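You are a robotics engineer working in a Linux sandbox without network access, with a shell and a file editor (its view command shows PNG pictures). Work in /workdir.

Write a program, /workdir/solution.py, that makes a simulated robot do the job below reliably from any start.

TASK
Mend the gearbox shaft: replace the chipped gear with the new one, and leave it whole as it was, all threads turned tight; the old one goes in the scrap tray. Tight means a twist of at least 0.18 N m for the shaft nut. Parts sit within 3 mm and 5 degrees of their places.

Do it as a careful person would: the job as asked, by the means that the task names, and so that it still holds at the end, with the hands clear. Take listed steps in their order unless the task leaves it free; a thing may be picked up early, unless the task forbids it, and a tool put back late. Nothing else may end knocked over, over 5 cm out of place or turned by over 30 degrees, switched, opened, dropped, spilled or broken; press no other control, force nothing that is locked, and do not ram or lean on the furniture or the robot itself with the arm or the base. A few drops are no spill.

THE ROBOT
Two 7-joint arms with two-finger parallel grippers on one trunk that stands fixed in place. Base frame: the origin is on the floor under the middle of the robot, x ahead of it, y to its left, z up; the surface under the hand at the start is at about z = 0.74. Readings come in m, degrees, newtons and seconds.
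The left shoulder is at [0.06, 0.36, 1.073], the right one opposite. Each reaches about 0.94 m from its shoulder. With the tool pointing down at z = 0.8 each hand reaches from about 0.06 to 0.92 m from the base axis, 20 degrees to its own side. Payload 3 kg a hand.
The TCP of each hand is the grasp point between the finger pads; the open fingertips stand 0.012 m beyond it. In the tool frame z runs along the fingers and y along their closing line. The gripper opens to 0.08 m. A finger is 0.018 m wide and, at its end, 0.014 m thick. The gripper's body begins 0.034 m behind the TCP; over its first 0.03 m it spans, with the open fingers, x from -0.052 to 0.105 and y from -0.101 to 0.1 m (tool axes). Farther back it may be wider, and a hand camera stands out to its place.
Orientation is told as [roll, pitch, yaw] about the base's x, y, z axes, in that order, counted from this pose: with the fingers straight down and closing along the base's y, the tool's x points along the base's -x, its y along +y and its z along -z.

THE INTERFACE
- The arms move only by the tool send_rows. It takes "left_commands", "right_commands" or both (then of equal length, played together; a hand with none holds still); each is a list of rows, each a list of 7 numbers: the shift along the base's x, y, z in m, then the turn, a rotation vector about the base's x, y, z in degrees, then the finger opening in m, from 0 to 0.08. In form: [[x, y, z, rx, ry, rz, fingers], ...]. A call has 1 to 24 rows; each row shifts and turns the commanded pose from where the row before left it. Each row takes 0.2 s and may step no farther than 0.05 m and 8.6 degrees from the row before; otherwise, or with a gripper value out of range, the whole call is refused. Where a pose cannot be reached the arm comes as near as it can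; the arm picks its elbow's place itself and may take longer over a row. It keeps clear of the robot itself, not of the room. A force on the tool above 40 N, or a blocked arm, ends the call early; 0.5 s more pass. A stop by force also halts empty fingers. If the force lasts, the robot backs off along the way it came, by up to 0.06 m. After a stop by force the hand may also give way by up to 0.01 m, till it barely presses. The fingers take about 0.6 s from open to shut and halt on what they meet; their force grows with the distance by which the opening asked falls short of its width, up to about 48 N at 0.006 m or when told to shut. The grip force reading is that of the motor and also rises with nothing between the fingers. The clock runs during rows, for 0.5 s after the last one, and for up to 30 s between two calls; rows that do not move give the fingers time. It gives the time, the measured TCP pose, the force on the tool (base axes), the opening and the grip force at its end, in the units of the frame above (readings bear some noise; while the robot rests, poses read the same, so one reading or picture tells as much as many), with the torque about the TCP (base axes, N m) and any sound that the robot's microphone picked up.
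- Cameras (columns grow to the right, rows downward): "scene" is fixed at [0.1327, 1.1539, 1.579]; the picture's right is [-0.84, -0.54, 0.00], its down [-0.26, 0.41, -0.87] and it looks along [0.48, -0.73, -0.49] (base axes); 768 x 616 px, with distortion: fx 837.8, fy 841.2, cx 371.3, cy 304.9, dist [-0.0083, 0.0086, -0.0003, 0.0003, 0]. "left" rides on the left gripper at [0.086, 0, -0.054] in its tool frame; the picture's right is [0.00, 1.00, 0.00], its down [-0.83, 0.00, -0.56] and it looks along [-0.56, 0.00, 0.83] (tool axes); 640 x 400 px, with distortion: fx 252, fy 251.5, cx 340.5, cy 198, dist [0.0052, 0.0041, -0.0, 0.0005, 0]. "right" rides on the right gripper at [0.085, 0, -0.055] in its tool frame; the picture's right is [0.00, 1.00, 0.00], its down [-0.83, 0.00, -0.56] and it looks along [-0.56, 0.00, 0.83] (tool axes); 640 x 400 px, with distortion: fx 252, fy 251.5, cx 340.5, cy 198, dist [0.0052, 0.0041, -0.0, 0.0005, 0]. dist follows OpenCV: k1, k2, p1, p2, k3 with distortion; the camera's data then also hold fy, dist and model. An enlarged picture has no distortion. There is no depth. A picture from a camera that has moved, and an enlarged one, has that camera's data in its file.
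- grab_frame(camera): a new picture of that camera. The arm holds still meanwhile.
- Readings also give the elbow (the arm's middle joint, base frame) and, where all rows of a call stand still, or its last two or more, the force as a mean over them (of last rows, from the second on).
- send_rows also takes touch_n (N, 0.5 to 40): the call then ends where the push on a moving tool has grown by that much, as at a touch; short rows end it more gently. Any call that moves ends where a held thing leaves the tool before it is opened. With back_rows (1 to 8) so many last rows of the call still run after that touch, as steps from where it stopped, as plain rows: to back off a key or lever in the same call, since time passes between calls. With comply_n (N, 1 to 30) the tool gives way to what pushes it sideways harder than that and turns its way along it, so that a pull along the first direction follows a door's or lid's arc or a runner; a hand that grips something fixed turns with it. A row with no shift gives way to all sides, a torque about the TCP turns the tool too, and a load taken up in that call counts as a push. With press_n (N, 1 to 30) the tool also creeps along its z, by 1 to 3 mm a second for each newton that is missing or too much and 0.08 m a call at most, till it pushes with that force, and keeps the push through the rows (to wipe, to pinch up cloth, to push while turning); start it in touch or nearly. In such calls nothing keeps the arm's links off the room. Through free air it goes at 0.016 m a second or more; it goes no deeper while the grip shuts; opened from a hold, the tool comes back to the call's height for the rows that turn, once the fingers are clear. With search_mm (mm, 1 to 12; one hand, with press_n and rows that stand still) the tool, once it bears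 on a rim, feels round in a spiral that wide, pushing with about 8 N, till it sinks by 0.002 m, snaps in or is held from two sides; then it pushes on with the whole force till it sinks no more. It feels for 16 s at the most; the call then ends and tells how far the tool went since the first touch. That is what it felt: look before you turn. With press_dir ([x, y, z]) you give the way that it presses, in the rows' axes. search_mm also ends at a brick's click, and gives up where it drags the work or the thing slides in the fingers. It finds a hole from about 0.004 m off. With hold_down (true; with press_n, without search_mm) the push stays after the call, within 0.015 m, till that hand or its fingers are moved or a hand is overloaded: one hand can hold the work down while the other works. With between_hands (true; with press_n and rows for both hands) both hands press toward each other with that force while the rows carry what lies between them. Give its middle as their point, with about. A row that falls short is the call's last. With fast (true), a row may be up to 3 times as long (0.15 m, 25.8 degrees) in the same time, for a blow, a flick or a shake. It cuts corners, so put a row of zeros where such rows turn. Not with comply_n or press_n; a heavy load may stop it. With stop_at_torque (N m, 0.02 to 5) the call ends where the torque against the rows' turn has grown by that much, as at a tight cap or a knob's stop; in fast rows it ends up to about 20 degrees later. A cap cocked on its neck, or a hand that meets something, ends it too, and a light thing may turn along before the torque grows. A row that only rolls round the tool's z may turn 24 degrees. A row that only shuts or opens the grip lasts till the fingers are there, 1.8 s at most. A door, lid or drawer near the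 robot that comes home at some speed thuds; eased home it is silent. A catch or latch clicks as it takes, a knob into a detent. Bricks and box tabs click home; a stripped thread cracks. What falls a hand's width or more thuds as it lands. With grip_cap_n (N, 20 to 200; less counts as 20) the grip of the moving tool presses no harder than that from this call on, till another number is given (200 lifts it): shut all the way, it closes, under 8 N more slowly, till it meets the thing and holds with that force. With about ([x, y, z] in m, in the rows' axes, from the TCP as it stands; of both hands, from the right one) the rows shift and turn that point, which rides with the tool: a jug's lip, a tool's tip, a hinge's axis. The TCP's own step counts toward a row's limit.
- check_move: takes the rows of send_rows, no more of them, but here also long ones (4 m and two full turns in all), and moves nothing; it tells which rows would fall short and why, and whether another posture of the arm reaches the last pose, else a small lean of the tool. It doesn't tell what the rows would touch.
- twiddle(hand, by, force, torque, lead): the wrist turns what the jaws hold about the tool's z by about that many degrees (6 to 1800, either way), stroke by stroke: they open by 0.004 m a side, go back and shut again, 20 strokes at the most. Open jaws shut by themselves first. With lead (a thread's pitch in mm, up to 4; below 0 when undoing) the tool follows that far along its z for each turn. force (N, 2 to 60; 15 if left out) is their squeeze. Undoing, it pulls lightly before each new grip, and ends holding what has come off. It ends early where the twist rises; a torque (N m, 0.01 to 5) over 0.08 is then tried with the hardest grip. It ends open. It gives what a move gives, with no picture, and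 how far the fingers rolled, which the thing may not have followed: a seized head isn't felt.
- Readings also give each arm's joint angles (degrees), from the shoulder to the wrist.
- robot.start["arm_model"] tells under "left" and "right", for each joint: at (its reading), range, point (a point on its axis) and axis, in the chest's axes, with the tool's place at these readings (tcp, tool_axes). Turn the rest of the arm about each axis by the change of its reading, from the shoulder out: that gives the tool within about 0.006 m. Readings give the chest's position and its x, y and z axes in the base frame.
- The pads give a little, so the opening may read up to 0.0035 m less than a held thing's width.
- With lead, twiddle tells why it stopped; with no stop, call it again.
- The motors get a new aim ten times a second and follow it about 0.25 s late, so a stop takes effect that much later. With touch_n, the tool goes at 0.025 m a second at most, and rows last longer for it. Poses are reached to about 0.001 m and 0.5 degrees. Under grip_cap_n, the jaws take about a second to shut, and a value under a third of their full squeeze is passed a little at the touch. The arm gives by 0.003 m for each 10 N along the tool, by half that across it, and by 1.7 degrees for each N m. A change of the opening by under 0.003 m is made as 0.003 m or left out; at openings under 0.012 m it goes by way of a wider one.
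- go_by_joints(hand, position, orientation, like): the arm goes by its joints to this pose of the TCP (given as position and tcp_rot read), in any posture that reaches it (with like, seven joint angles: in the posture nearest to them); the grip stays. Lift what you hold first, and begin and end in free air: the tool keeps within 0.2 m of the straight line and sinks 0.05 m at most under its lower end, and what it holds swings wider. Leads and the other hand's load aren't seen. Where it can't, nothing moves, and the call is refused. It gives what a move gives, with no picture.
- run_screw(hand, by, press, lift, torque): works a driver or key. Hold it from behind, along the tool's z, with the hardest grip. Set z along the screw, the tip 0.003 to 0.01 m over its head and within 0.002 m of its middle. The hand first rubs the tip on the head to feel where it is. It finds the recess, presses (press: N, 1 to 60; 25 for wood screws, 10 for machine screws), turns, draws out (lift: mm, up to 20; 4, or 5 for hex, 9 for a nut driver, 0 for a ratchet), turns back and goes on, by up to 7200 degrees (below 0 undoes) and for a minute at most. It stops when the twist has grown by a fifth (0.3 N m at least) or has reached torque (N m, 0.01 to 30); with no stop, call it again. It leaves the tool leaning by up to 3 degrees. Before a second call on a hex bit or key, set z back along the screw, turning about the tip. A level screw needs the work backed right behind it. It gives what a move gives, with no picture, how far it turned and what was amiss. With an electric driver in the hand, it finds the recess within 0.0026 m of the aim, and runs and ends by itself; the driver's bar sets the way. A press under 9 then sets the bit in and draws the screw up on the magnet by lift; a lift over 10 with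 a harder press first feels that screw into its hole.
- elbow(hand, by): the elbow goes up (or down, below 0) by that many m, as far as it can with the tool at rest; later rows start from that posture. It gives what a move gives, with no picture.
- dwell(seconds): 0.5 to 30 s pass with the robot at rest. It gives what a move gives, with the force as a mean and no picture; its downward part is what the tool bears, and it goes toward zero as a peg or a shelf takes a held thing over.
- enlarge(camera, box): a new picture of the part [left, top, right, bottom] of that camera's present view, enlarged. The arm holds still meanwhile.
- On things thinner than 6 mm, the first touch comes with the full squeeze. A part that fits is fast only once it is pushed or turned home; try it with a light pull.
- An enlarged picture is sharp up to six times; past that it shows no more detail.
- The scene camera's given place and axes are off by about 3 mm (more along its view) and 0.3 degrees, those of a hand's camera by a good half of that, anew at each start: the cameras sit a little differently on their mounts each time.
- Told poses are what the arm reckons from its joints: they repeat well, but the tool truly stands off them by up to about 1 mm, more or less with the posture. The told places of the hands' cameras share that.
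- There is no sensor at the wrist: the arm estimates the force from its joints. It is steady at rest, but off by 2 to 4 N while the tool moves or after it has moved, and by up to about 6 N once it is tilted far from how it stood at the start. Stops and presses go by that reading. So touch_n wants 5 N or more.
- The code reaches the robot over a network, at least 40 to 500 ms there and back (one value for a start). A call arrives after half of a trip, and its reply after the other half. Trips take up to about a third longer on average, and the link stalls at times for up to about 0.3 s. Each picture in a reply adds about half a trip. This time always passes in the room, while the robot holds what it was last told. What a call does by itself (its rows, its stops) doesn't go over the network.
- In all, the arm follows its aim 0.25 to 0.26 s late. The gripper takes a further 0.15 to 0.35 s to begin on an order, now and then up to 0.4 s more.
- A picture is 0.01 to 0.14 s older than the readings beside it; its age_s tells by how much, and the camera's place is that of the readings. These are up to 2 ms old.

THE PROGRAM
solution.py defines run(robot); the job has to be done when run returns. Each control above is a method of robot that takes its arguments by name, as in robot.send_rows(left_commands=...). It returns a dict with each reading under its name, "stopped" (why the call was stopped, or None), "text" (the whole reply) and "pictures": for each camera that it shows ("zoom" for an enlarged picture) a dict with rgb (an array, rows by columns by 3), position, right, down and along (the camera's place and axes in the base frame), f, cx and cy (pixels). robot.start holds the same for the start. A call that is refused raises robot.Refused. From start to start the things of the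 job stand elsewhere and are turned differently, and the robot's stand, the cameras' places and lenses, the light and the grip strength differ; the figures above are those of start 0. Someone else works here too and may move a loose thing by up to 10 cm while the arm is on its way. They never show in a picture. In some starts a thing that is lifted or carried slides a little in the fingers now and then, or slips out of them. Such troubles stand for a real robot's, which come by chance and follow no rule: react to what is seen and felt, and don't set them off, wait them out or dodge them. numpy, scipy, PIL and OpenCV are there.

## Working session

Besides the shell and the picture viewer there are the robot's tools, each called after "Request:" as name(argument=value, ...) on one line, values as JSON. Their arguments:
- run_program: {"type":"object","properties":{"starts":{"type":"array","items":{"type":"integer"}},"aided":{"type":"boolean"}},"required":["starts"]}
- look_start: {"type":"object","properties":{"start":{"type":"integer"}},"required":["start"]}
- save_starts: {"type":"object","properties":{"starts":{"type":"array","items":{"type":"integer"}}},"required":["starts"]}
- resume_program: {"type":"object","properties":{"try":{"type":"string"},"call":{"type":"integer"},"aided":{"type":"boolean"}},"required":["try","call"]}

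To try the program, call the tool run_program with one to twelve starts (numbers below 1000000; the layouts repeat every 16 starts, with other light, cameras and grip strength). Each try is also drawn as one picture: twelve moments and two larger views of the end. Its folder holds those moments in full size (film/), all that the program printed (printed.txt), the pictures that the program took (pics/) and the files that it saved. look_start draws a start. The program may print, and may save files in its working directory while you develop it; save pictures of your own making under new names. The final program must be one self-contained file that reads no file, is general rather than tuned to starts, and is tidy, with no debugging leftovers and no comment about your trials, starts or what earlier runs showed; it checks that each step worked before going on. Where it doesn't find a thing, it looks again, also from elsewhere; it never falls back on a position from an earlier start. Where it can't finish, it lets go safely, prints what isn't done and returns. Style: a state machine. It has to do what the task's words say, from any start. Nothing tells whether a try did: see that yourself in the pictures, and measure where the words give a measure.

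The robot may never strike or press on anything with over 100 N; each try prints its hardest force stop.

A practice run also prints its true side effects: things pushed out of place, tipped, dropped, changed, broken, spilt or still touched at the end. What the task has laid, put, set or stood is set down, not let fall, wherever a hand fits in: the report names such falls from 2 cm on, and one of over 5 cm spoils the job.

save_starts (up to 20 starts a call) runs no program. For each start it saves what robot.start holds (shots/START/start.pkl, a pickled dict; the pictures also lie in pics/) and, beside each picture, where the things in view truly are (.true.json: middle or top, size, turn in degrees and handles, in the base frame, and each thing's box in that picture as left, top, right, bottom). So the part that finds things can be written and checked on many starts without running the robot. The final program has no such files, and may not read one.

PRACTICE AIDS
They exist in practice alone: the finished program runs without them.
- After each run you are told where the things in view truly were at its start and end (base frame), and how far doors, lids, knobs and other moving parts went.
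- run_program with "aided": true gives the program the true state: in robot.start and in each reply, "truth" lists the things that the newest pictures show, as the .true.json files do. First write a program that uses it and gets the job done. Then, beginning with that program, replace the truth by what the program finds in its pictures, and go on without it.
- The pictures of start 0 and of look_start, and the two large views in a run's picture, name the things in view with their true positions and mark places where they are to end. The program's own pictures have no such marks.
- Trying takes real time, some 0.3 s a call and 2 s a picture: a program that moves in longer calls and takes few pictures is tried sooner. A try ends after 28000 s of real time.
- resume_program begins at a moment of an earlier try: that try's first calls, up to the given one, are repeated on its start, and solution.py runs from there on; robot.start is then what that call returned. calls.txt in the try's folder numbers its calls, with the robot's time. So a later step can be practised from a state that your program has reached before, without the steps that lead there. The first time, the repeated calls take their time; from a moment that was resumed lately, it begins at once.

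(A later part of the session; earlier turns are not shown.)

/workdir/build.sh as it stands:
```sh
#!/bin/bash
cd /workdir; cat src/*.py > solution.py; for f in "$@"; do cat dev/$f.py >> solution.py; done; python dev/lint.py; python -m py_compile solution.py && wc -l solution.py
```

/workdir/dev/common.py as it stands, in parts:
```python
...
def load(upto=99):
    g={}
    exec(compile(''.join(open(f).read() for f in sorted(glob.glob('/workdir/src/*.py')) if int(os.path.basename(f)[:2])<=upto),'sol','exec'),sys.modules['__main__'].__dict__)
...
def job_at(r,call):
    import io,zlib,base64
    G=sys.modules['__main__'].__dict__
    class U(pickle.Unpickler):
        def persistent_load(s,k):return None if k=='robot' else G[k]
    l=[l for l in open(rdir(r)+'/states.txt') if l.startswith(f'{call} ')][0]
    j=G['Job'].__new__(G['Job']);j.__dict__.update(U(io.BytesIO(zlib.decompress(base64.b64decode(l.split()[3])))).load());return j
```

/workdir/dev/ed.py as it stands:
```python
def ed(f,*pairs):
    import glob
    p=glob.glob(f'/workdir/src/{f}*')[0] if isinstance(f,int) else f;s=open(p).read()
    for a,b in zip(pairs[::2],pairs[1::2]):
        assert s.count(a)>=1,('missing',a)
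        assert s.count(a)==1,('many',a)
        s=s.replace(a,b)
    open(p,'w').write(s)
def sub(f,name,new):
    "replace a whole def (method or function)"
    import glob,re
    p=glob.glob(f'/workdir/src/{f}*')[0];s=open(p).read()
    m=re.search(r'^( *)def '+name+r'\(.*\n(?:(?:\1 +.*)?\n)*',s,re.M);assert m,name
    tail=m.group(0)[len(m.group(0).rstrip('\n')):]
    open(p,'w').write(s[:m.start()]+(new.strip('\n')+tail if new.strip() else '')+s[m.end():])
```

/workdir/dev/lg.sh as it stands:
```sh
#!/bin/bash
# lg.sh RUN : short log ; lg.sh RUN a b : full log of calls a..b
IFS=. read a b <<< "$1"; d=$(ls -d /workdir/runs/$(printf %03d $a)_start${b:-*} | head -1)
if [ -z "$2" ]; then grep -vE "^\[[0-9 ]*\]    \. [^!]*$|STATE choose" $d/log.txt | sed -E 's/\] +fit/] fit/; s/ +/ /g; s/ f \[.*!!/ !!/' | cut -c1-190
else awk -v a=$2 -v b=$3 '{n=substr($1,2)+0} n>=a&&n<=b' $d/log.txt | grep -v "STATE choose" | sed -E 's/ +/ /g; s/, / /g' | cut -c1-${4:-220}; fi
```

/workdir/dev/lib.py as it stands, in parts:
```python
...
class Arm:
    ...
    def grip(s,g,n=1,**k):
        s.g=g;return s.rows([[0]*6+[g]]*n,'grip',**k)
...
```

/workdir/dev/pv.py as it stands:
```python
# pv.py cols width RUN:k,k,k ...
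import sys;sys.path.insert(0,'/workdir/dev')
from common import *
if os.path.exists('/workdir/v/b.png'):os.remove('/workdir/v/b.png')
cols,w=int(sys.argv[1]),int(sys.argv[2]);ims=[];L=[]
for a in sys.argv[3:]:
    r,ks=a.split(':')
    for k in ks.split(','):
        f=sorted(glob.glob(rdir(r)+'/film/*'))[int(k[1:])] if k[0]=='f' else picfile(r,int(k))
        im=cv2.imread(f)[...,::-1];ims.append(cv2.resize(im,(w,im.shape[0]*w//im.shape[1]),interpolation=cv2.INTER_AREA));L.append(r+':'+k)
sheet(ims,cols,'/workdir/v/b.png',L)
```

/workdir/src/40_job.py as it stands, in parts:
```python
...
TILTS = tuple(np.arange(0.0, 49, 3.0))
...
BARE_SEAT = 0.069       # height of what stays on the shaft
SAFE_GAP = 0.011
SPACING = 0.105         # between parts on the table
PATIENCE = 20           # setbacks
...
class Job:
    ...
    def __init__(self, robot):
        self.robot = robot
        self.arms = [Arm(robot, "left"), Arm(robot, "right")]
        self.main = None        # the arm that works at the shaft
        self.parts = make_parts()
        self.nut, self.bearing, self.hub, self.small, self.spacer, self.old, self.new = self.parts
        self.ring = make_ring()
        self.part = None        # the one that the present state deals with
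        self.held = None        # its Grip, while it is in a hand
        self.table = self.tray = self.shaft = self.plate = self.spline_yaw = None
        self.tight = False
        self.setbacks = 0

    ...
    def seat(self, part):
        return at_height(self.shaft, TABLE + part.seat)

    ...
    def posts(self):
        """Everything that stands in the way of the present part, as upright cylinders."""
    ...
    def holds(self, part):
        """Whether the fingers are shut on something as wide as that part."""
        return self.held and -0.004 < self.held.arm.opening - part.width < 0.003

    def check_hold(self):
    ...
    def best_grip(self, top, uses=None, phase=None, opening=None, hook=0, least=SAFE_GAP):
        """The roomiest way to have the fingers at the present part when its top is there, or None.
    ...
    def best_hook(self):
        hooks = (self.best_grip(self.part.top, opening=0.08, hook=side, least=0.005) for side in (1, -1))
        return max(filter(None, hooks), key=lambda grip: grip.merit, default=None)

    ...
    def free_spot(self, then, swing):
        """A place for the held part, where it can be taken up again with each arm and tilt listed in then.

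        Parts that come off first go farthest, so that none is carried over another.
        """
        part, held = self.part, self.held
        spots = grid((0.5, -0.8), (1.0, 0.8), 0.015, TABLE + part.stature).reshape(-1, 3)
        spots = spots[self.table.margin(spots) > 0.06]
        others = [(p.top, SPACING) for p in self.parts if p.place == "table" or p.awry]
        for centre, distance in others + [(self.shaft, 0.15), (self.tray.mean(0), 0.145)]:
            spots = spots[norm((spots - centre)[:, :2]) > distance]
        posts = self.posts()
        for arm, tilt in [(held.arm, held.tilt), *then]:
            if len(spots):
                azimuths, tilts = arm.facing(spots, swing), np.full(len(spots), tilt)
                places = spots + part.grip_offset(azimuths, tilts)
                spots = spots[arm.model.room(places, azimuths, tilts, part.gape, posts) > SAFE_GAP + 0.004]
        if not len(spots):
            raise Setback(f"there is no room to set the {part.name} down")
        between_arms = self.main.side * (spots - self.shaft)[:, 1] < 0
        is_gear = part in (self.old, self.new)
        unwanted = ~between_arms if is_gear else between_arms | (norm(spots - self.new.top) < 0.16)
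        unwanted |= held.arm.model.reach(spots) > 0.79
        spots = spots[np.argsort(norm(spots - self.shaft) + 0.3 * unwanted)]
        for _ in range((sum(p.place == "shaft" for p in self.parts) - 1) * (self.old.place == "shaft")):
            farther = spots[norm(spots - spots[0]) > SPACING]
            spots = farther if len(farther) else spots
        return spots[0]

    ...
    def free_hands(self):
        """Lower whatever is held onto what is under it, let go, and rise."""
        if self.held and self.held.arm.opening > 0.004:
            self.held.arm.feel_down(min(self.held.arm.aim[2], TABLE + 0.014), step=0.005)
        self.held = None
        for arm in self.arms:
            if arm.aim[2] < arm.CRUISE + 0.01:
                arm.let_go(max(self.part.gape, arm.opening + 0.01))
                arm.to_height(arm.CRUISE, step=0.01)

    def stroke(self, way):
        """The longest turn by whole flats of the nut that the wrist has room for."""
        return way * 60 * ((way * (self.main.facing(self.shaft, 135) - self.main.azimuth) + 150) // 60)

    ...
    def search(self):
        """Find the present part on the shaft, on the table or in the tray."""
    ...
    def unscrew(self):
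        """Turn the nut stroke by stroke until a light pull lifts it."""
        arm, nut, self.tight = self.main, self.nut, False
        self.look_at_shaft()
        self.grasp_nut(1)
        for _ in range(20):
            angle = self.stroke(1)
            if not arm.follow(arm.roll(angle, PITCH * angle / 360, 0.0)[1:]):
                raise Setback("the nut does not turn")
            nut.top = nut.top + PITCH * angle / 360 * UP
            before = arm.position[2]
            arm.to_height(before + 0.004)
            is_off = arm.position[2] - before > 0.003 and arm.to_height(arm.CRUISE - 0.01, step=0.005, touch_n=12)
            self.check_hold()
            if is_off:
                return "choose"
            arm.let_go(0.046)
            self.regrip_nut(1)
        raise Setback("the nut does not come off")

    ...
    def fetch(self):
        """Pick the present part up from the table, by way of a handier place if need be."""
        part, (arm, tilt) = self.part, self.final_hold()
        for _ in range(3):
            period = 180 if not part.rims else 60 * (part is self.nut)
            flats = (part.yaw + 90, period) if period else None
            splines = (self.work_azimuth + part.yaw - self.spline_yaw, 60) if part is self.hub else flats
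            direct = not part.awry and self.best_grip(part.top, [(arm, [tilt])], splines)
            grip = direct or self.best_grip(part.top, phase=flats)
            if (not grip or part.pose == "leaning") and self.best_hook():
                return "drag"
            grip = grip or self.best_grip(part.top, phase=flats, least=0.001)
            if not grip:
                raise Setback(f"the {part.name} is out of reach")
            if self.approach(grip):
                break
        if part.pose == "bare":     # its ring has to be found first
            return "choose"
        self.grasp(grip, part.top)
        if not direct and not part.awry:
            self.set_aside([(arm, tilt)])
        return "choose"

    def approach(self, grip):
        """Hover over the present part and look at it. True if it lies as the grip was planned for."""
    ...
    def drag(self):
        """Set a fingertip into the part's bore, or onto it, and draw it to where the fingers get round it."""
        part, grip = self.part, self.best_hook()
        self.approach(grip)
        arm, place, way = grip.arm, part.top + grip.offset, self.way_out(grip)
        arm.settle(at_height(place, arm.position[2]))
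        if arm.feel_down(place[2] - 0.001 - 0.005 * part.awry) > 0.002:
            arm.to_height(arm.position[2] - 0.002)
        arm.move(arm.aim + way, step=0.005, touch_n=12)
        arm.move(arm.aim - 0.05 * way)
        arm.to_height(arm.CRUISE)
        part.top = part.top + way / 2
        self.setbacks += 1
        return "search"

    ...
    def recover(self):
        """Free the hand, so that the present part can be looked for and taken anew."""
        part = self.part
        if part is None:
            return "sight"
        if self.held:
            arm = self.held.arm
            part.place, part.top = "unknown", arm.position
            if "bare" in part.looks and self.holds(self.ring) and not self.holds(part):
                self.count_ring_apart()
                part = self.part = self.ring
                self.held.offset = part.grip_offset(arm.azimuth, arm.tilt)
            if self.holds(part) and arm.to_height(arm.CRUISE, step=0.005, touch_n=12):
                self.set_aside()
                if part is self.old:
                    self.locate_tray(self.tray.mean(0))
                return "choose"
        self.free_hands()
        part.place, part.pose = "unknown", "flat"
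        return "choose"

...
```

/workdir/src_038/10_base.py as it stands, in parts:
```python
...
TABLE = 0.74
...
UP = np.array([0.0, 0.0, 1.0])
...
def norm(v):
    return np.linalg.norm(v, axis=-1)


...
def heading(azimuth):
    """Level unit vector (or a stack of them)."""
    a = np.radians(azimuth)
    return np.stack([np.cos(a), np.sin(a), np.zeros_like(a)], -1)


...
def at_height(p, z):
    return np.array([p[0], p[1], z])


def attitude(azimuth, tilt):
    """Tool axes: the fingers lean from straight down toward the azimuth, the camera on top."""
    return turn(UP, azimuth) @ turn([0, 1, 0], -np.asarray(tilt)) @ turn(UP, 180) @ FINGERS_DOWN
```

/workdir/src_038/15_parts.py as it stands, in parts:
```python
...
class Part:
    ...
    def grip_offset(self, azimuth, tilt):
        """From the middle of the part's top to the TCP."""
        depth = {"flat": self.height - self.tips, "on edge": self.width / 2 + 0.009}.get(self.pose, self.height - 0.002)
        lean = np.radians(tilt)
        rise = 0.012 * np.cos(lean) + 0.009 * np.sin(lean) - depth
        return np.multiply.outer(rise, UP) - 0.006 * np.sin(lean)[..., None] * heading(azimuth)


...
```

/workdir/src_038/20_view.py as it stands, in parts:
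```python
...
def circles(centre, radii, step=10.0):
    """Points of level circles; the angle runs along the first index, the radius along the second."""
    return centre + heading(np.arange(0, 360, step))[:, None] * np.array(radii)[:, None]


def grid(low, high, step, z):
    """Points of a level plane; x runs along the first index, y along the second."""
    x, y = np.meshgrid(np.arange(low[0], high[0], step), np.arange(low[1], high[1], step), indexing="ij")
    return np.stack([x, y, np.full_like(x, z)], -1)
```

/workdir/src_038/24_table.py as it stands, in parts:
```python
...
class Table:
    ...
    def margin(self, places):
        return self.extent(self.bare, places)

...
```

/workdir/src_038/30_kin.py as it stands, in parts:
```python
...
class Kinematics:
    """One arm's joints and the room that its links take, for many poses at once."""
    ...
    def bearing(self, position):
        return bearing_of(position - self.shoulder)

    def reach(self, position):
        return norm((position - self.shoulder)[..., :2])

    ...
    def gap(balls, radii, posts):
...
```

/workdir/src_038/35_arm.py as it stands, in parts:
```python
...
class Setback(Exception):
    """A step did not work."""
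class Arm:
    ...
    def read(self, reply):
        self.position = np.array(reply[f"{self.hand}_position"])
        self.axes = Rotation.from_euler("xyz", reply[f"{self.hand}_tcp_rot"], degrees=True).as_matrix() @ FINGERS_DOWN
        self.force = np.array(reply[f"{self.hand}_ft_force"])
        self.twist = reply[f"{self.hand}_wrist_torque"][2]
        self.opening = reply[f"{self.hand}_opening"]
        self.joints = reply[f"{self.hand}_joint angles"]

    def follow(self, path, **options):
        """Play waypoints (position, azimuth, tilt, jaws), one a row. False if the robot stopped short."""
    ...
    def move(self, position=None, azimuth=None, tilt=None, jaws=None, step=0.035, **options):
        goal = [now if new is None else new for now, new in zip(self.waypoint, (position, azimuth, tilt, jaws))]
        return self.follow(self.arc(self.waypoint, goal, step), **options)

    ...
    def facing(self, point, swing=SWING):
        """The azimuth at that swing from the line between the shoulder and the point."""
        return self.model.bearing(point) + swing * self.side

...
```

```bash
cd /workdir && dev/lg.sh 40.42019 160 195 170 | awk '{k=$1" "$3" "$4; if(k!=p)print; p=k}'; python dev/pv.py 2 640 40.42019:29,f11
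```

```text
[160 344] . r 9 d [-38.5 -11.9 120. ] 50.0 p [ 0.7793 -0.1388 1.0601] f [-0.8 -0.2 1.9] tz 0.1 o 0.08 0.1 q [ 0 25 19 99 -29 26 -150]
[162 345] . r 1 d [0. 0. 0.] 0.0 p [ 0.7793 -0.1389 1.0598] f [-1.1 -0.3 1.9] tz 0.05 o 0.08 0.0 q [ 0 25 19 99 -29 26 -150]
[163 345] fit #25 chipped gear [ 0.8168 -0.1274 0.7679] moved [-1.2 0.6 -4.4] yaw -0.0 lean 0.0 sup 0.48/0.34 
[164 345] fit #26 chipped gear [ 0.8171 -0.1273 0.762 ] moved [ 0.3 0. -0.3] yaw 9.6 lean 0.0 sup 0.62/0.36 
[164 345] STATE fetch new gear
[164 345] STATE drag new gear
[165 354] . r 10 d [ -92.2 -275.3 40. ] -57.0 p [ 0.6868 -0.4148 1.1003] f [-0.1 -0.8 0.5] tz -0.01 o 0.08 0.0 q [ -15 14 11 97 -2 70 -134]
[166 358] . l 13 d [ 189.3 -341.6 -160. ] -46.0 p [0.8761 0.0726 0.9407] f [0.8 -0.1 0.6] tz 0.16 o 0.08 0.1 q [ 16 60 8 53 -25 45 -143]
[167 360] . l 6 d [ 0. 0. -129.] 0.0 p [0.8767 0.0734 0.8114] f [1.0 0.7 0.4] tz 0.04 o 0.08 0.0 q [ 17 74 7 46 -26 38 -141]
[168 360] fit #27 new gear [0.8552 0.1403 0.7602] moved [-19.7 20.1 -2.1] yaw 1.6 lean 0.0 sup 0.12/0.09 
[169 362] . l 4 d [ 0. 0. 129.] 0.0 p [0.8765 0.0738 0.939 ] f [0.5 1.7 0.2] tz 0.06 o 0.08 0.0 q [ 16 60 9 53 -26 45 -143]
[170 362] fit #28 new gear [0.8537 0.1399 0.762 ] moved [-21.2 19.7 -0.3] yaw 0.0 lean 0.0 sup 0.06/0.00 
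[170 362] SETBACK the new gear is not where it was
[170 362] STATE recover new gear
[171 365] . l 2 d [ 0. 0. -1.] 0.0 p [0.8766 0.0737 0.9387] f [0.3 1.1 0.8] tz 0.04 o 0.08 0.1 q [ 16 60 9 53 -26 45 -143]
[172 366] . l 1 d [0. 0. 1.] 0.0 p [0.8767 0.0737 0.9396] f [1.3 0.5 -0.4] tz 0.13 o 0.08 0.0 q [ 16 60 9 53 -26 45 -143]
[172 366] STATE search new gear
[173 368] . l 5 d [-68.6 66.6 120. ] -10.0 p [0.808 0.1399 1.0597] f [0.8 0.2 0.3] tz -0.02 o 0.08 0.0 q [ 6 29 13 92 -24 27 -153]
[174 368] fit #29 new gear [0.8662 0.1935 0.7651] moved [-8.7 73.4 -7.2] yaw 11.2 lean 0.0 sup 0.62/0.46 
[175 368] fit #30 new gear [0.8662 0.1943 0.7602] moved [-0.1 0.3 -2.1] yaw 0.0 lean 0.0 sup 0.92/0.91 
[175 368] STATE fetch new gear
[175 368] STATE drag new gear
[176 376] . l 5 d [ 51.2 100.8 -120. ] 15.0 p [0.8597 0.24 0.9406] f [-0.7 -0.5 1.1] tz -0.03 o 0.08 0.1 q [ 2 46 10 75 -20 41 -151]
[177 378] . l 6 d [ 0. 0. -128.9] 0.0 p [0.8597 0.2405 0.8108] f [0.0 0.0 1.2] tz -0.03 o 0.08 0.1 q [ 4 59 7 72 -23 31 -147]
[178 378] fit #31 new gear [0.8665 0.1928 0.7626] moved [ 0.4 -1.1 0.3] yaw 11.2 lean 0.0 sup 0.55/0.46 
[179 380] . l 1 d [-0. -1.8 0. ] 0.0 p [0.8592 0.2391 0.8108] f [-0.1 0.8 1.0] tz -0.02 o 0.08 0.1 q [ 4 59 7 72 -23 31 -147]
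[180 383] . l 14 d [ 0. -0. -40.7] 0.0 p [0.8602 0.2392 0.7722] f [0.7 0.8 3.4] tz 0.15 o 0.0799 0.0 q [ 4 64 7 69 -24 29 -147]
[181 384] . l 1 d [ 0. -0. 0.1] 0.0 p [0.8602 0.2392 0.7721] f [0.8 0.8 3.5] tz 0.16 o 0.08 0.1 q [ 4 64 7 69 -24 29 -147]
[182 386] . l 5 d [18.8 6.8 0. ] 0.0 p [0.8785 0.2456 0.7717] f [-1.1 -0.2 4.7] tz -0.01 o 0.08 0.0 q [ 3 68 8 61 -22 32 -149]
[183 387] . l 1 d [-0.9 -0.3 0. ] 0.0 p [0.8785 0.2456 0.7717] f [-0.8 -0.2 4.3] tz -0.01 o 0.08 0.1 q [ 3 68 8 61 -22 32 -149]
[184 389] . l 5 d [ 0. 0. 169.8] 0.0 p [0.8771 0.2456 0.9391] f [1.2 1.7 -0.9] tz -0.05 o 0.08 0.0 q [ 2 50 10 68 -19 43 -152]
[184 389] STATE search new gear
[185 391] . l 4 d [-52.9 -39.3 120. ] -10.0 p [0.8249 0.2065 1.0601] f [1.2 0.4 1.0] tz 0.1 o 0.08 0.0 q [ 1 29 12 92 -24 28 -153]
[186 391] fit #32 new gear [0.8847 0.2004 0.7643] moved [ 8.9 4.8 -8. ] yaw 11.2 lean 0.0 sup 0.54/0.45 
[187 391] fit #33 new gear [0.8848 0.2002 0.7602] moved [ 0. -0.3 -2.1] yaw 11.2 lean 0.0 sup 0.93/0.91 
[187 391] STATE fetch new gear
[187 391] STATE drag new gear
[188 398] . l 4 d [ 51.7 40.5 -120. ] 10.0 p [0.8767 0.247 0.9399] f [0.4 0.4 0.3] tz 0.2 o 0.08 0.2 q [ 3 48 8 75 -24 34 -147]
[189 400] . l 6 d [ 0. 0. -129.] 0.0 p [0.8762 0.2467 0.8117] f [0.8 0.0 1.7] tz 0.02 o 0.08 0.1 q [ 5 61 4 71 -24 24 -144]
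[190 400] fit #34 new gear [0.8843 0.1983 0.7618] moved [-0.4 -1.9 -0.5] yaw 11.2 lean 0.0 sup 0.92/0.86 
[191 403] . l 1 d [-0.1 -1.9 0. ] 0.0 p [0.8761 0.2451 0.8114] f [1.4 1.4 -0.5] tz 0.02 o 0.08 0.0 q [ 6 61 4 71 -24 24 -144]
[192 406] . l 14 d [ -0. -0. -41.7] 0.0 p [0.8766 0.2451 0.7707] f [-0.4 1.5 3.1] tz 0.08 o 0.0799 0.1 q [ 6 66 3 67 -25 23 -143]
[193 408] . l 3 d [10. 0. 0.] 0.0 p [0.8857 0.2446 0.7706] f [-2.9 -0.2 3.3] tz -0.14 o 0.08 0.1 q [ 5 68 4 63 -24 25 -145]
[194 409] . l 1 d [-0.5 0. 0. ] 0.0 p [0.8859 0.2446 0.7705] f [-3.2 -0.2 3.5] tz -0.15 o 0.08 0.1 q [ 5 69 4 63 -24 25 -145]
[195 410] . l 5 d [ 0. 0. 170.] 0.0 p [0.8857 0.2454 0.9393] f [0.4 0.2 0.8] tz -0.07 o 0.08 0.0 q [ 3 50 8 71 -23 36 -148]
[195 410] STATE search new gear
```

View /workdir/v/b.png

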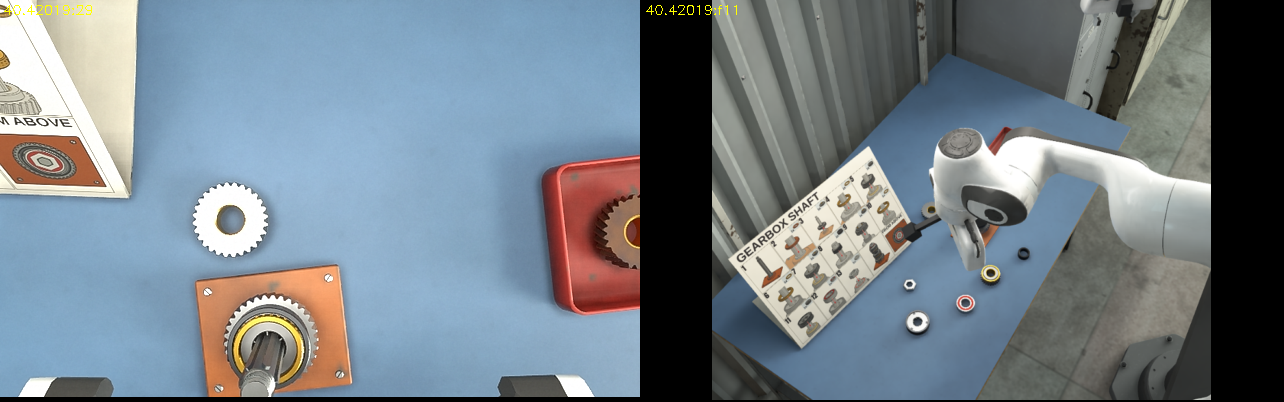

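```bash
cd /workdir && dev/lg.sh 40.42013 103 112 150; nproc; cat > dev/gmap.py <<'E'
import sys,time;sys.path.insert(0,'/workdir/dev')
import os;os.environ['OMP_NUM_THREADS']='1';os.environ['OPENBLAS_NUM_THREADS']='1'
from common import *
load()
from multiprocessing import Pool
j=job_at(sys.argv[1],int(sys.argv[2]));posts=j.posts()
def room(top,swings,tilts,hook=0):
    b=-1
    for arm in j.arms:
        if arm.model.reach(top)>.96:continue
        sw,ti=(a.ravel() for a in np.meshgrid(swings,tilts));az=arm.model.bearing(top)+arm.side*sw
        off=j.part.grip_offset(az,ti)
        if hook: off=-0.002*UP-attitude(az,ti)@[-0.004,hook*0.047,0.01]
        b=max(b,arm.model.room(top+off,az,ti,.08,posts).max())
    return b
def f(p):
    if j.arms[0].model.gap(at_height(p,TABLE)[None,None],.027,posts)[0]<0:return [-2]*3
    S=np.arange(-20.,121,10);T=np.arange(0,49,6.)
    return room(p,S,T),room(p,np.arange(-20.,291,10),np.arange(-18,49,6.)),max(room(p,S,T,h) for h in(1,-1))
P=grid((.74,-.04),(.97,.35),.02,TABLE+j.part.height)
with Pool(8) as pool:R=np.array(pool.map(f,list(P.reshape(-1,3)))).reshape(*P.shape[:2],-1)
for k in range(3):
    print('     '+''.join(f'{y*100:4.0f}' for y in P[0,::-1,1]))
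    for i in range(len(P))[::-1]:print(f'{P[i,0,0]:.2f} '+''.join('   #' if v==-2 else '   .' if v==-1 else f'{v*1000:4.0f}' for v in R[i,::-1,k]))
E
time python dev/gmap.py 40.42019 175
```

```text
[103 197] . l 8 d [20.7 7.5 0. ] -29.0 p [0.7702 0.1703 0.9395] f [-0.4 0.4 -0.6] tz 0.09 o 0.0499 0.1 q [ -2 44 24 77 -18 63 -166]
[104 198] . l 2 d [0. 0. 0.] 0.0 p [0.7704 0.1703 0.9396] f [-0.5 -0.3 -0.5] tz 0.06 o 0.0499 0.0 q [ -2 44 24 77 -18 63 -166]
[105 200] . l 1 d [0. 0. 0.] 0.0 p [0.7704 0.1703 0.9396] f [-0.5 -0.3 -0.5] tz 0.05 o 0.0499 0.0 q [ -2 44 24 77 -18 63 -166]
[106 201] . l 6 d [ 0. 0. -27.5] 0.0 p [0.7705 0.1698 0.912 ] f [-0.4 0.1 0.9] tz 0.13 o 0.0499 0.0 q [ -2 46 23 78 -19 60 -165]
[107 203] . l 1 d [0. 0. 0.] 0.0 p [0.7708 0.1704 0.9121] f [-0.8 0.1 -0.3] tz 0.07 o 0.0293 44.7 q [ -2 46 23 77 -19 61 -165]
[108 206] . l 11 d [0. 0. 1.] 240.0 p [0.7701 0.1702 0.9132] f [-0.3 -0.8 -1.8] tz 0.11 o 0.0293 44.9 q [ 28 44 -18 78 14 60 58]
[109 207] . l 1 d [0. 0. 3.7] 0.0 p [0.7701 0.1703 0.9167] f [-0.4 0.6 -2.5] tz 0.03 o 0.0293 45.3 q [ 28 44 -18 78 14 60 58]
[110 208] . l 3 d [ 0. 0. 12.8] 0.0 p [0.7702 0.1704 0.9299] f [0.6 1.1 -2.9] tz -0.14 o 0.0293 45.1 q [ 28 43 -18 77 14 62 59]
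[110 208] STATE park shaft nut
[111 215] . l 24 d [ -31.3 249.9 -130. ] -160.0 p [0.7393 0.4202 0.8005] f [-0.2 -0.5 -2.0] tz -0.27 o 0.0293 44.7 q [ -13 44 9 95 -10 41 -108]
[112 217] . l 5 d [-14.1 39.7 -10.3] -28.0 p [0.725 0.4597 0.7891] f [-1.4 0.3 -2.0] tz -0.19 o 0.0293 45.4 q [ -21 45 14 97 -15 40 -136]
2
       34  32  30  28  26  24  22  20  18  16  14  12  10   8   6   4   2   0  -2  -4
0.96    #   #   #   #   #   .   .   .   .   .   .   .   .   .   .   .   .   .   .   .
0.94    #   #   #   #   # -12 -16   .   .   .   .   .   .   .   .   .   .   .   .   .
0.92    #   #   #   #   # -10  -4  -2  -3  -2  -7   .   .   .   .   .   .   .   .   .
0.90    #   #   #   #   #   0   0  -2  -2  -6  -8  -6  -0  10   5   .   .   .   .   .
0.88    #   #   #   #  15  11   6   2  -3  -5  -6  -2   2  12  15  22  16   .  -5   #
0.86   24  28  24  20  19  15  10   4   2  -1  -2  -0   9  17  23  26  24  14  -1   #
0.84   21  32  31  23  20   #   #   #   #   #   #   #   #  16  23  30  26  19   0   #
0.82   39  44  36  29   #   #   #   #   #   #   #   #   #  15  24  38  33  20   1   #
0.80   46  46  38  29   #   #   #   #   #   #   #   #   #  10  22  33  38  20   1   #
0.78   43  40  36  26   #   #   #   #   #   #   #   #   #  12  29  42  40  22  32   #
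0.76   43  33  29  17   #   #   #   #   #   #   #   #   #  20  32  39  47  51  39   #
0.74   28  29  23   9   #   #   #   #   #   #   #   #   #  31  44  45  53  59  51   #
       34  32  30  28  26  24  22  20  18  16  14  12  10   8   6   4   2   0  -2  -4
0.96    #   #   #   #   #   .   .   .   .   .   .   .   .   .   .   .   .   .   .   .
0.94    #   #   #   #   # -12 -16   .   .   .   .   .   .   .   .   .   .   .   .   .
0.92    #   #   #   #   # -10  -4  -2  -3  -2  -7   .   .   .   .   .   .   .   .   .
0.90    #   #   #   #   #   0   0  -2  -2  -6  -8  -6  -0  10   5   .   .   .   .   .
0.88    #   #   #   #  15  11   6   2  -3  -5  -6  -2   2  12  15  22  16   .  -5   #
0.86   28  28  28  21  19  15  10   4   2  -1  -2  -0   9  17  23  26  24  14  -1   #
0.84   27  32  31  23  24   #   #   #   #   #   #   #   #  16  23  30  26  19   0   #
0.82   39  44  36  30   #   #   #   #   #   #   #   #   #  15  24  38  33  23   1   #
0.80   46  46  38  29   #   #   #   #   #   #   #   #   #  16  28  33  38  24  16   #
0.78   45  40  37  29   #   #   #   #   #   #   #   #   #  23  29  44  50  46  32   #
0.76   43  33  31  18   #   #   #   #   #   #   #   #   #  23  35  44  50  51  39   #
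0.74   32  29  24  13   #   #   #   #   #   #   #   #   #  31  44  50  53  59  51   #
       34  32  30  28  26  24  22  20  18  16  14  12  10   8   6   4   2   0  -2  -4
0.96    #   #   #   #   # -10 -17   .   .   .   .   .   .   .   .   .   .   .   .   .
0.94    #   #   #   #   #  -4  -6  -2 -10 -17 -33 -42   .   .   .   .   .   .   .   .
0.92    #   #   #   #   #   9   4  -6  -4  -9  -8 -15 -10  -7  -1   .   .   .   .   .
0.90    #   #   #   #   #  15  14   8   6   5   3  10  21  22  21  20  15   .   7  12
0.88    #   #   #   #  22  27  24  17  11  10  10  18  26  29  29  21  25  28  21   #
0.86   28  29  33  33  37  29  25  20  16  11  15  23  30  37  38  22  27  33  28   #
0.84   41  43  51  47  32   #   #   #   #   #   #   #   #  38  39  31  37  37  30   #
0.82   44  46  50  43   #   #   #   #   #   #   #   #   #  32  39  34  43  47  30   #
0.80   38  47  50  41   #   #   #   #   #   #   #   #   #  31  42  55  57  47  34   #
0.78   42  42  47  35   #   #   #   #   #   #   #   #   #  32  50  62  68  50  34   #
0.76   49  39  44  40   #   #   #   #   #   #   #   #   #  32  50  63  68  51  34   #
0.74   44  46  44  39   #   #   #   #   #   #   #   #   #  32  50  69  70  55  36   #
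real	1m18.951s
user	2m35.322s
sys	0m0.162s
```

```bash
cd /workdir && cat > /tmp/e.py <<'E'
import sys;sys.path.insert(0,'/workdir/dev')
from ed import *
sub(40,'way_out','''
    def room_to_grip(self, tops, arm, swing, tilt):
        """The room that the arm has for that grip on the present part, with its top at each of these places."""
        azimuths, tilts = arm.facing(tops, swing), np.full(len(tops), tilt)
        places = tops + self.part.grip_offset(azimuths, tilts)
        return arm.model.room(places, azimuths, tilts, self.part.gape, self.posts())

    def way_out(self, grip):
        """The shift that draws the present part, hooked like that, into the open and to where it can be gripped."""
        part, model, posts = self.part, grip.arm.model, self.posts()
        rays = circles(0.0, np.linspace(0.01, 0.1, 10), 20.0)
        ways, foot = rays.reshape(-1, 3), at_height(part.top, TABLE)
        clear, ones = model.gap((foot + ways)[:, None], part.width / 2, posts), np.ones(len(ways))
        room = model.room(part.top + grip.offset + ways, grip.azimuth * ones, grip.tilt * ones, 0.08, posts)
        passable = (room > 0.004) & (clear > min(0, clear[::rays.shape[1]].max() - 0.004))
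        passable = np.logical_and.accumulate(passable.reshape(rays.shape[:2]), axis=1).ravel()
        if not passable.any():
            raise Setback(f"the {part.name} is hemmed in")
        ways, ends = ways[passable], foot + part.stature * UP + ways[passable]
        ease = np.max([self.room_to_grip(ends, *use)
                       for use in itertools.product(self.arms, (0, 30, 60, 100), (0.0, 12.0, 24.0))], axis=0)
        openness = np.minimum(clear[passable], self.table.margin(ends) - 0.02).clip(max=0.06)
        merit = 8 * ease.clip(-0.02, 0.022) + openness - 0.3 * abs(model.reach(ends) - 0.75) - 0.1 * norm(ways)
        merit += part.awry * norm(ways).clip(max=0.05)
        if part.pose == "on edge":      # it is to tip over rather than roll
            merit -= abs(ways @ heading(part.yaw))
        return ways[merit.argmax()]
''')
ed(40,'''        posts = self.posts()
        for arm, tilt in [(held.arm, held.tilt), *then]:
            if len(spots):
                azimuths, tilts = arm.facing(spots, swing), np.full(len(spots), tilt)
                places = spots + part.grip_offset(azimuths, tilts)
                spots = spots[arm.model.room(places, azimuths, tilts, part.gape, posts) > SAFE_GAP + 0.004]
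''','''        for arm, tilt in [(held.arm, held.tilt), *then]:
            if len(spots):
                spots = spots[self.room_to_grip(spots, arm, swing, tilt) > SAFE_GAP + 0.004]
''',
'''        if self.held and self.held.arm.opening > 0.004:
''','''        if self.held and self.held.arm.opening > 0.004 and self.held.arm.squeeze > 5:
''',
'''        for _ in range(20):
            angle = self.stroke(1)
            if not arm.follow(''','''        may_be_loose = nut.top[2] - self.seat(nut)[2] > 0.009
        for count in range(20):
            angle = 0 if may_be_loose and not count else self.stroke(1)
            if not arm.follow(''',
'''        return self.held and -0.004 < self.held.arm.opening - part.width < 0.003
''','''        return self.held and self.held.arm.squeeze > 5 and -0.004 < self.held.arm.opening - part.width < 0.003
''')
ed(35,'''        self.force = np.array(reply[f"{self.hand}_ft_force"])
''','''        self.squeeze = reply[f"{self.hand}_grasp_force"]
''')
E
grep -n "\.force" src/*.py; python /tmp/e.py; 
python - <<'E'
import glob,re,numpy as np
# squeeze after each closing call on a part
v=[]
for f in glob.glob('/workdir/runs/0[34][06789]_*/log.txt'):
    prev=None
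    for l in open(f):
        m=re.search(r'\. [lr] (\d+) d .* o ([\d.]+) ([\d.]+) q',l)
        if m:
            o,g=float(m[2]),float(m[3])
            if any(-.004<o-w<.003 for w in(.03,.047,.059,.053,.032,.06)) and prev and prev>o+.008 and m[1]=='1' and re.search(r'd \[ ?-?0\. +-?0\. +-?0\.\]',l): v.append((g,o,f,l[:12]))
            prev=o
v.sort();print(len(v));print(*v[:8],sep='\n')
E
```

```text
src/35_arm.py:27:        self.force = np.array(reply[f"{self.hand}_ft_force"])
1440
(34.3, 0.0577, '/workdir/runs/036_start100/log.txt', '[157 301]   ')
(34.5, 0.0293, '/workdir/runs/036_start100/log.txt', '[39 67]    .')
(34.6, 0.0296, '/workdir/runs/036_start100/log.txt', '[270 496]   ')
(34.7, 0.0296, '/workdir/runs/036_start100/log.txt', '[274 505]   ')
(34.7, 0.0296, '/workdir/runs/036_start100/log.txt', '[44 76]    .')
(34.7, 0.0519, '/workdir/runs/036_start100/log.txt', '[206 386]   ')
(34.8, 0.0293, '/workdir/runs/036_start100/log.txt', '[266 486]   ')
(34.8, 0.0293, '/workdir/runs/036_start100/log.txt', '[49 86]    .')
```

```bash
cd /workdir && python - <<'E'
import glob,re,numpy as np
v=[];w2=[]
for f in glob.glob('/workdir/runs/0[234]*/log.txt'):
    prev=None
    for l in open(f):
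        m=re.search(r'\. [lr] (\d+) d .* o ([\d.]+) ([\d.]+) q',l)
        if m:
            o,g=float(m[2]),float(m[3])
            if prev and prev[1]>20 and .02<o and abs(prev[0]-o)<.004: v.append((g,o,prev,f[14:-8],l[:12],'left the' in l))
            if 'left the tool' in l: w2.append((o,g,prev[0]))
            prev=o,g
v.sort();print(len(v));print(*v[:8],sep='\n');print(sorted(w2))
E
```

```text
7456
(23.8, 0.0296, (0.0293, 37.2), '040_start42020', '[308 594]   ', False)
(24.5, 0.0296, (0.0293, 40.8), '038_start31004', '[305 635]   ', False)
(27.7, 0.0295, (0.0295, 38.1), '036_start101', '[317 618]   ', False)
(30.8, 0.0294, (0.0294, 46.8), '029_start9', '[294 580]   ', False)
(31.3, 0.0292, (0.0292, 42.0), '038_start31012', '[302 600]   ', False)
(31.9, 0.0295, (0.0293, 46.0), '032_start10', '[416 763]   ', False)
(32.4, 0.0453, (0.0458, 34.7), '032_start8', '[91 175]    ', False)
(32.4, 0.0577, (0.0582, 34.0), '029_start8', '[180 359]   ', False)
[(0.0, 8.9, 0.0583), (0.0, 20.3, 0.0463), (0.0, 21.5, 0.0303), (0.0, 25.4, 0.0458), (0.0, 25.8, 0.0463), (0.0, 26.3, 0.052), (0.0, 26.6, 0.0583), (0.0, 26.8, 0.0521), (0.0, 26.9, 0.0452), (0.0, 27.7, 0.0302), (0.0, 27.9, 0.0302), (0.0, 27.9, 0.0449), (0.0, 28.4, 0.0463), (0.0, 29.3, 0.0294), (0.0, 29.8, 0.0294), (0.0, 30.2, 0.0578), (0.0, 30.5, 0.0452), (0.0, 30.6, 0.0457), (0.0, 30.9, 0.0586), (0.0, 31.0, 0.0581), (0.0, 31.4, 0.0583), (0.0, 32.0, 0.0461), (0.0, 32.2, 0.0302), (0.0, 32.6, 0.0294), (0.0, 32.8, 0.0464), (0.0, 32.9, 0.0293), (0.0, 33.0, 0.0293), (0.0, 33.3, 0.0292), (0.0, 33.6, 0.0301), (0.0, 34.2, 0.0294), (0.0, 34.7, 0.0465), (0.0, 35.0, 0.0293), (0.0, 35.0, 0.0585), (0.0, 35.7, 0.0456), (0.0, 36.2, 0.0585), (0.0, 36.8, 0.0307), (0.001, 0.1, 0.0449), (0.0046, 0.1, 0.0592), (0.0062, 0.0, 0.0582), (0.0095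, 0.1, 0.0449), (0.011, 0.2, 0.0461), (0.0138, 0.0, 0.0465), (0.0147, 44.2, 0.0586), (0.0194, 0.0, 0.0293), (0.0201, 0.1, 0.0576), (0.0218, 46.7, 0.0303), (0.023, 0.0, 0.0586), (0.0244, 0.1, 0.058), (0.0265, 0.1, 0.0465), (0.0345, 0.2, 0.0589), (0.036, 0.1, 0.0583), (0.0361, 0.0, 0.0462), (0.0362, 0.1, 0.0461), (0.0362, 0.1, 0.0462), (0.0364, 0.1, 0.0585), (0.0383, 0.1, 0.0586), (0.0386, 0.1, 0.0583), (0.0471, 0.1, 0.0582)]
```

```bash
cd /workdir && cat > /tmp/e.py <<'E'
import sys;sys.path.insert(0,'/workdir/dev')
from ed import *
ed(40,'''            arm = self.held.arm
            part.place, part.top = "unknown", arm.position
''','''            arm = self.held.arm
            arm.move()      # the fingers come to rest
            part.place, part.top = "unknown", arm.position
''')
E
python /tmp/e.py; cat > dev/dsim.py <<'E'
import sys,time;sys.path.insert(0,'/workdir/dev')
import os;os.environ['OMP_NUM_THREADS']='1';os.environ['OPENBLAS_NUM_THREADS']='1'
from common import *
load()
from multiprocessing import Pool
j=job_at(sys.argv[1],int(sys.argv[2]));posts=j.posts()
def f(p):
    if j.arms[0].model.gap(at_height(p,TABLE)[None,None],.03,posts)[0]<0:return '#'
    j.part.top=p
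    for n in range(5):
        if j.best_grip(j.part.top):return str(n)
        g=j.best_hook()
        if not g:return f'{n}t' if j.best_grip(j.part.top,least=.001) else f'{n}X'
        t=time.time()
        try:j.part.top=j.part.top+j.way_out(g)
        except Setback:return f'{n}H'
    return 'L'
P=grid(j.shaft[:2]+(.07,-.16),j.shaft[:2]+(.16,.11),.02,TABLE+j.part.height)
with Pool(2) as pool:R=np.array(pool.map(f,list(P.reshape(-1,3)),1)).reshape(*P.shape[:2])
print('     '+''.join(f'{y*100:4.0f}' for y in P[0,::-1,1]))
for i in range(len(P))[::-1]:print(f'{P[i,0,0]:.2f} '+''.join(f'{v:>4}' for v in R[i,::-1]))
E
time python dev/dsim.py 40.42019 175; grep "STATE fetch new" runs/040_start42025/log.txt runs/040_start42021/log.txt
```

```text
       27  25  23  21  19  17  15  13  11   9   7   5   3   1
0.92    #   #   1  0X  0X  0X  0X  0X  0X  0X  0X  0X  0X  0X
0.90    #   #   1   1   1  0X  0X   1   1   1   0   1   2   2
0.88    #   0   1   1   1   2   1   1   1   1   0   0   0   0
0.86    0   0   0   1   2   3   L   L   1   0   0   0   0   0
0.84    0   #   #   #   #   #   #   #   #   0   0   0   0   0
runs/040_start42025/log.txt:[150 284] STATE fetch new gear
runs/040_start42025/log.txt:[162 309] STATE fetch new gear
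runs/040_start42025/log.txt:[175 334] STATE fetch new gear
runs/040_start42021/log.txt:[164 372] STATE fetch new gear
runs/040_start42021/log.txt:[176 404] STATE fetch new gear
real	1m9.692s
user	2m16.008s
sys	0m0.085s
```

```bash
cd /workdir && cat > /tmp/t3.py <<'E'
import sys,time;sys.path.insert(0,'/workdir/dev')
from common import *
load()
j=job_at('40.42019',175)
for p in ((.86,.15),(.86,.17)):
    j.part.top=at_height(p,TABLE+j.part.height)
    for n in range(4):
        if j.best_grip(j.part.top):break
        g=j.best_hook();t=time.time();w=j.way_out(g);print(j.part.top,g.arm.hand,round(g.azimuth),g.tilt,g.offset,round(g.merit,4),w,round(time.time()-t,1));j.part.top=j.part.top+w
E
python /tmp/t3.py; sed -i 's/rays = circles(0.0, np.linspace(0.01, 0.1, 10), 20.0)/rays = circles(0.0, np.linspace(0.01, 0.1, 10))/' src/40_job.py; python /tmp/t3.py
```

```text
[0.86   0.15   0.7623] left 5 18.0 [ 0.0051 -0.0467  0.0087] 0.0104 [-0.005  -0.0087  0.    ] 1.0
[0.855  0.1413 0.7623] left -5 15.0 [-0.0031 -0.0469  0.0087] 0.0148 [ 0.0017 -0.0098  0.    ] 1.0
[0.8567 0.1315 0.7623] left -6 15.0 [-0.0036 -0.0469  0.0087] 0.0182 [-0.0017 -0.0098  0.    ] 0.9
[0.855  0.1216 0.7623] left -7 15.0 [-0.0042 -0.0468  0.0087] 0.0237 [0.0017 0.0098 0.    ] 0.9
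[0.86   0.17   0.7623] left 17 3.0 [-0.0101  0.046   0.0082] 0.0143 [-0.0052  0.0295  0.    ] 1.0
[0.8548 0.1995 0.7623] left 19 9.0 [-0.0127  0.0453  0.0085] 0.021 [0.0188 0.0068 0.    ] 1.3
[0.8736 0.2064 0.7623] left 9 24.0 [-0.008   0.0463  0.0088] 0.0202 [-0.05    0.0866  0.    ] 1.8
[0.86   0.15   0.7623] left 5 18.0 [ 0.0051 -0.0467  0.0087] 0.0104 [-0.005  -0.0087  0.    ] 1.1
[0.855  0.1413 0.7623] left -5 15.0 [-0.0031 -0.0469  0.0087] 0.0148 [-0.   -0.02  0.  ] 1.1
[0.855  0.1213 0.7623] left -7 15.0 [-0.0042 -0.0468  0.0087] 0.0238 [0.   0.01 0.  ] 1.0
[0.855  0.1313 0.7623] left -6 15.0 [-0.0037 -0.0469  0.0087] 0.0192 [-0.   -0.01  0.  ] 1.0
[0.86   0.17   0.7623] left 17 3.0 [-0.0101  0.046   0.0082] 0.0143 [-0.0052  0.0295  0.    ] 1.1
[0.8548 0.1995 0.7623] left 19 9.0 [-0.0127  0.0453  0.0085] 0.021 [0.   0.03 0.  ] 1.5
```

```bash
cd /workdir && cat > /tmp/t4.py <<'E'
import sys,time;sys.path.insert(0,'/workdir/dev')
from common import *
load()
j=job_at('40.42019',175);part=j.part
part.top=at_height((.855,.1213),TABLE+j.part.height);grip=j.best_hook();model=grip.arm.model;posts=j.posts();print(j.plate)
for a in (-90,-80,-70,-50):
    ways=heading(a)*np.linspace(.01,.1,10)[:,None];foot=at_height(part.top,TABLE);ones=np.ones(10)
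    print(a,'clear',(1000*model.gap((foot + ways)[:, None], part.width / 2, posts)).round())
    print(' room',(1000*model.room(part.top + grip.offset + ways, grip.azimuth * ones, grip.tilt * ones, 0.08, posts)).round())
    print(' ease',(1000*np.max([j.room_to_grip(part.top+ways, *use) for use in itertools.product(j.arms, (0, 30, 60, 100), (0.0, 12.0, 24.0))], axis=0)).round())
for p in ((.86,.08),(.86,.06),(.88,.06),(.88,.04),(.86,.24),(.88,.26),(.86,.02)):
    g=j.best_grip(at_height(p,part.top[2]));print(p,g.arm.hand,round(g.arm.side*(g.azimuth-g.arm.model.bearing(at_height(p,0)))),g.tilt,round(g.merit,4))
E
python /tmp/t4.py
```

```text
[[0.7222 0.2323 0.748 ]
 [0.7222 0.1163 0.748 ]
 [0.8202 0.1163 0.748 ]
 [0.8202 0.2323 0.748 ]]
-90 clear [ 2.  6. 12. 19. 26. 34. 43. 52. 61. 51.]
 room [-1000. -1000. -1000. -1000. -1000. -1000. -1000. -1000. -1000. -1000.]
 ease [ -2. -10.  -6.  -1.   5.  12.  19.  26.  26.  22.]
-80 clear [ 4.  9. 16. 23. 31. 40. 49. 58. 63. 53.]
 room [-1000. -1000. -1000. -1000. -1000. -1000. -1000. -1000. -1000. -1000.]
 ease [   -3.   -12.    -5.     3.     8.     9.    15. -1000. -1000. -1000.]
-70 clear [ 5. 12. 19. 27. 36. 45. 54. 63. 67. 58.]
 room [-1000. -1000. -1000. -1000. -1000. -1000. -1000. -1000. -1000. -1000.]
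 ease [  -15.    -9.    -1.     7.    -1. -1000. -1000. -1000. -1000. -1000.]
-50 clear [ 8. 16. 25. 34. 43. 53. 62. 72. 82. 82.]
 room [-1000. -1000. -1000. -1000. -1000. -1000. -1000. -1000. -1000. -1000.]
 ease [  -12.    -5.     4.   -13. -1000. -1000. -1000. -1000. -1000. -1000.]
(0.86, 0.08) left 20 18.0 0.0159
(0.86, 0.06) left 10 24.0 0.022
(0.88, 0.06) left 20 33.0 0.0187
(0.88, 0.04) left 10 33.0 0.0221
(0.86, 0.24) left 10 18.0 0.0141
(0.88, 0.26) left 20 27.0 0.0155
(0.86, 0.02) left -10 27.0 0.0228
```

```bash
cd /workdir && cat > /tmp/e.py <<'E'
import sys;sys.path.insert(0,'/workdir/dev')
from ed import *
sub(40,'best_hook','')
sub(40,'way_out','''
    def best_drag(self):
        """A hook on the present part, with a shift that draws it to where it can be gripped; or None."""
        part, posts, foot = self.part, self.posts(), at_height(self.part.top, TABLE)
        rays = circles(0.0, np.linspace(0.01, 0.1, 10))
        ways = rays.reshape(-1, 3)
        clear, ones = Kinematics.gap((foot + ways)[:, None], part.width / 2, posts), np.ones(len(ways))
        slides = clear > min(-0.002, clear[::rays.shape[1]].max() - 0.004)
        hooks, rooms = [], []
        for arm, tilts, side in itertools.product(self.arms, np.array_split(TILTS, 6), (1, -1)):
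            hook = self.best_grip(part.top, [(arm, tilts)], opening=0.08, hook=side, least=TIGHT_GAP)
            if hook:
                room = arm.model.room(part.top + hook.offset + ways, hook.azimuth * ones, hook.tilt * ones, 0.08, posts)
                hooks.append(hook)
                rooms.append(np.minimum.accumulate((room * slides).reshape(rays.shape[:2]), axis=1).ravel())
        passable = np.max(rooms + [0 * ones], axis=0) > TIGHT_GAP
        if not passable.any():
            return None
        ways, rooms = ways[passable], np.array(rooms)[:, passable]
        safety = np.minimum(rooms, [[hook.merit] for hook in hooks])
        merit = self.drag_merit(ways, clear[passable]) + 4 * safety.clip(max=SAFE_GAP) + safety + (rooms > TIGHT_GAP)
        i, j = np.unravel_index(merit.argmax(), merit.shape)
        return hooks[i], ways[j]

    def drag_merit(self, ways, clear):
        """How well the present part lies after each of these shifts, given its gap to other things there."""
        part = self.part
        ends = at_height(part.top, TABLE + part.stature) + ways
        uses = itertools.product(self.arms, (10, 40, 100), TILTS[:-3:3])
        ease = np.max([self.room_to_grip(ends, *use) for use in uses], axis=0).clip(-0.02, 0.022)
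        openness = np.minimum(clear, self.table.margin(ends) - 0.02).clip(max=0.06)
        merit = 8 * ease + openness - 0.3 * abs(self.main.model.reach(ends) - 0.75) - 0.1 * norm(ways)
        if part.pose == "on edge":      # it is to tip over rather than roll
            merit -= abs(ways @ heading(part.yaw))
        return merit + part.awry * norm(ways).clip(max=0.05)
''')
ed(40,'''            if (not grip or part.pose == "leaning") and self.best_hook():
                return "drag"
            grip = grip or self.best_grip(part.top, phase=flats, least=0.001)
''','''            self.planned_drag = (not grip or part.pose == "leaning") and self.best_drag()
            if self.planned_drag:
                return "drag"
            grip = grip or self.best_grip(part.top, phase=flats, least=TIGHT_GAP)
''','''        part, grip = self.part, self.best_hook()
        self.approach(grip)
        arm, place, way = grip.arm, part.top + grip.offset, self.way_out(grip)
''','''        part, (hook, way) = self.part, self.planned_drag
        self.approach(hook)
        arm, place = hook.arm, part.top + hook.offset
''','''SAFE_GAP = 0.011
''','''SAFE_GAP = 0.011        # between the arm and other things
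TIGHT_GAP = 0.002       # where there is no more room
''','''        self.table = self.tray =''','''        self.planned_drag = None
        self.table = self.tray =''')
ed('dev/dsim.py','''        g=j.best_hook()
''','''        g=j.best_drag()
''','''j.part.top+j.way_out(g)''','j.part.top+g[1]')
E
python /tmp/e.py; ./build.sh; cat > /tmp/t3.py <<'E'
import sys,time;sys.path.insert(0,'/workdir/dev')
from common import *
load()
for r,c,ps in (('40.42019',175,((.86,.15),(.86,.17),(.866,.194),(.875,.119),(.9,.16))),('40.42025',150,(None,)),('40.42021',164,(None,))):
  j=job_at(r,c)
  for p in ps:
    if p:j.part.top=at_height(p,TABLE+j.part.height)
    for n in range(4):
        if j.best_grip(j.part.top):break
        t=time.time();d=j.best_drag()
        if not d:print('none');break
        g,w=d;print(n,j.part.top,g.arm.hand,round(g.azimuth),g.tilt,g.offset,round(g.merit,4),w,round(time.time()-t,1));j.part.top=j.part.top+w
E
python /tmp/t3.py
```

```text
1450 solution.py
0 [0.86   0.15   0.7623] left 5 9.0 [-0.002   0.047   0.0085] 0.0063 [0.   0.08 0.  ] 5.5
0 [0.86   0.17   0.7623] left -3 18.0 [0.0035 0.0469 0.0087] 0.0101 [0.   0.07 0.  ] 5.5
0 [0.866  0.194  0.7623] left 18 15.0 [-0.0136  0.045   0.0087] 0.0148 [-0.0342  0.094   0.    ] 6.9
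0 [0.875  0.119  0.7623] left -6 27.0 [-0.0063 -0.0466  0.0087] 0.017 [-0.0205 -0.0564  0.    ] 6.7
0 [0.9    0.16   0.7623] left 47 18.0 [-0.0337  0.0328  0.0087] 0.0023 [-0.0342  0.094   0.    ] 3.6
0 [ 0.8579 -0.0637  0.7623] right -10 18.0 [-0.0071 -0.0465  0.0087] 0.0185 [ 0.035  -0.0606  0.    ] 6.7
```

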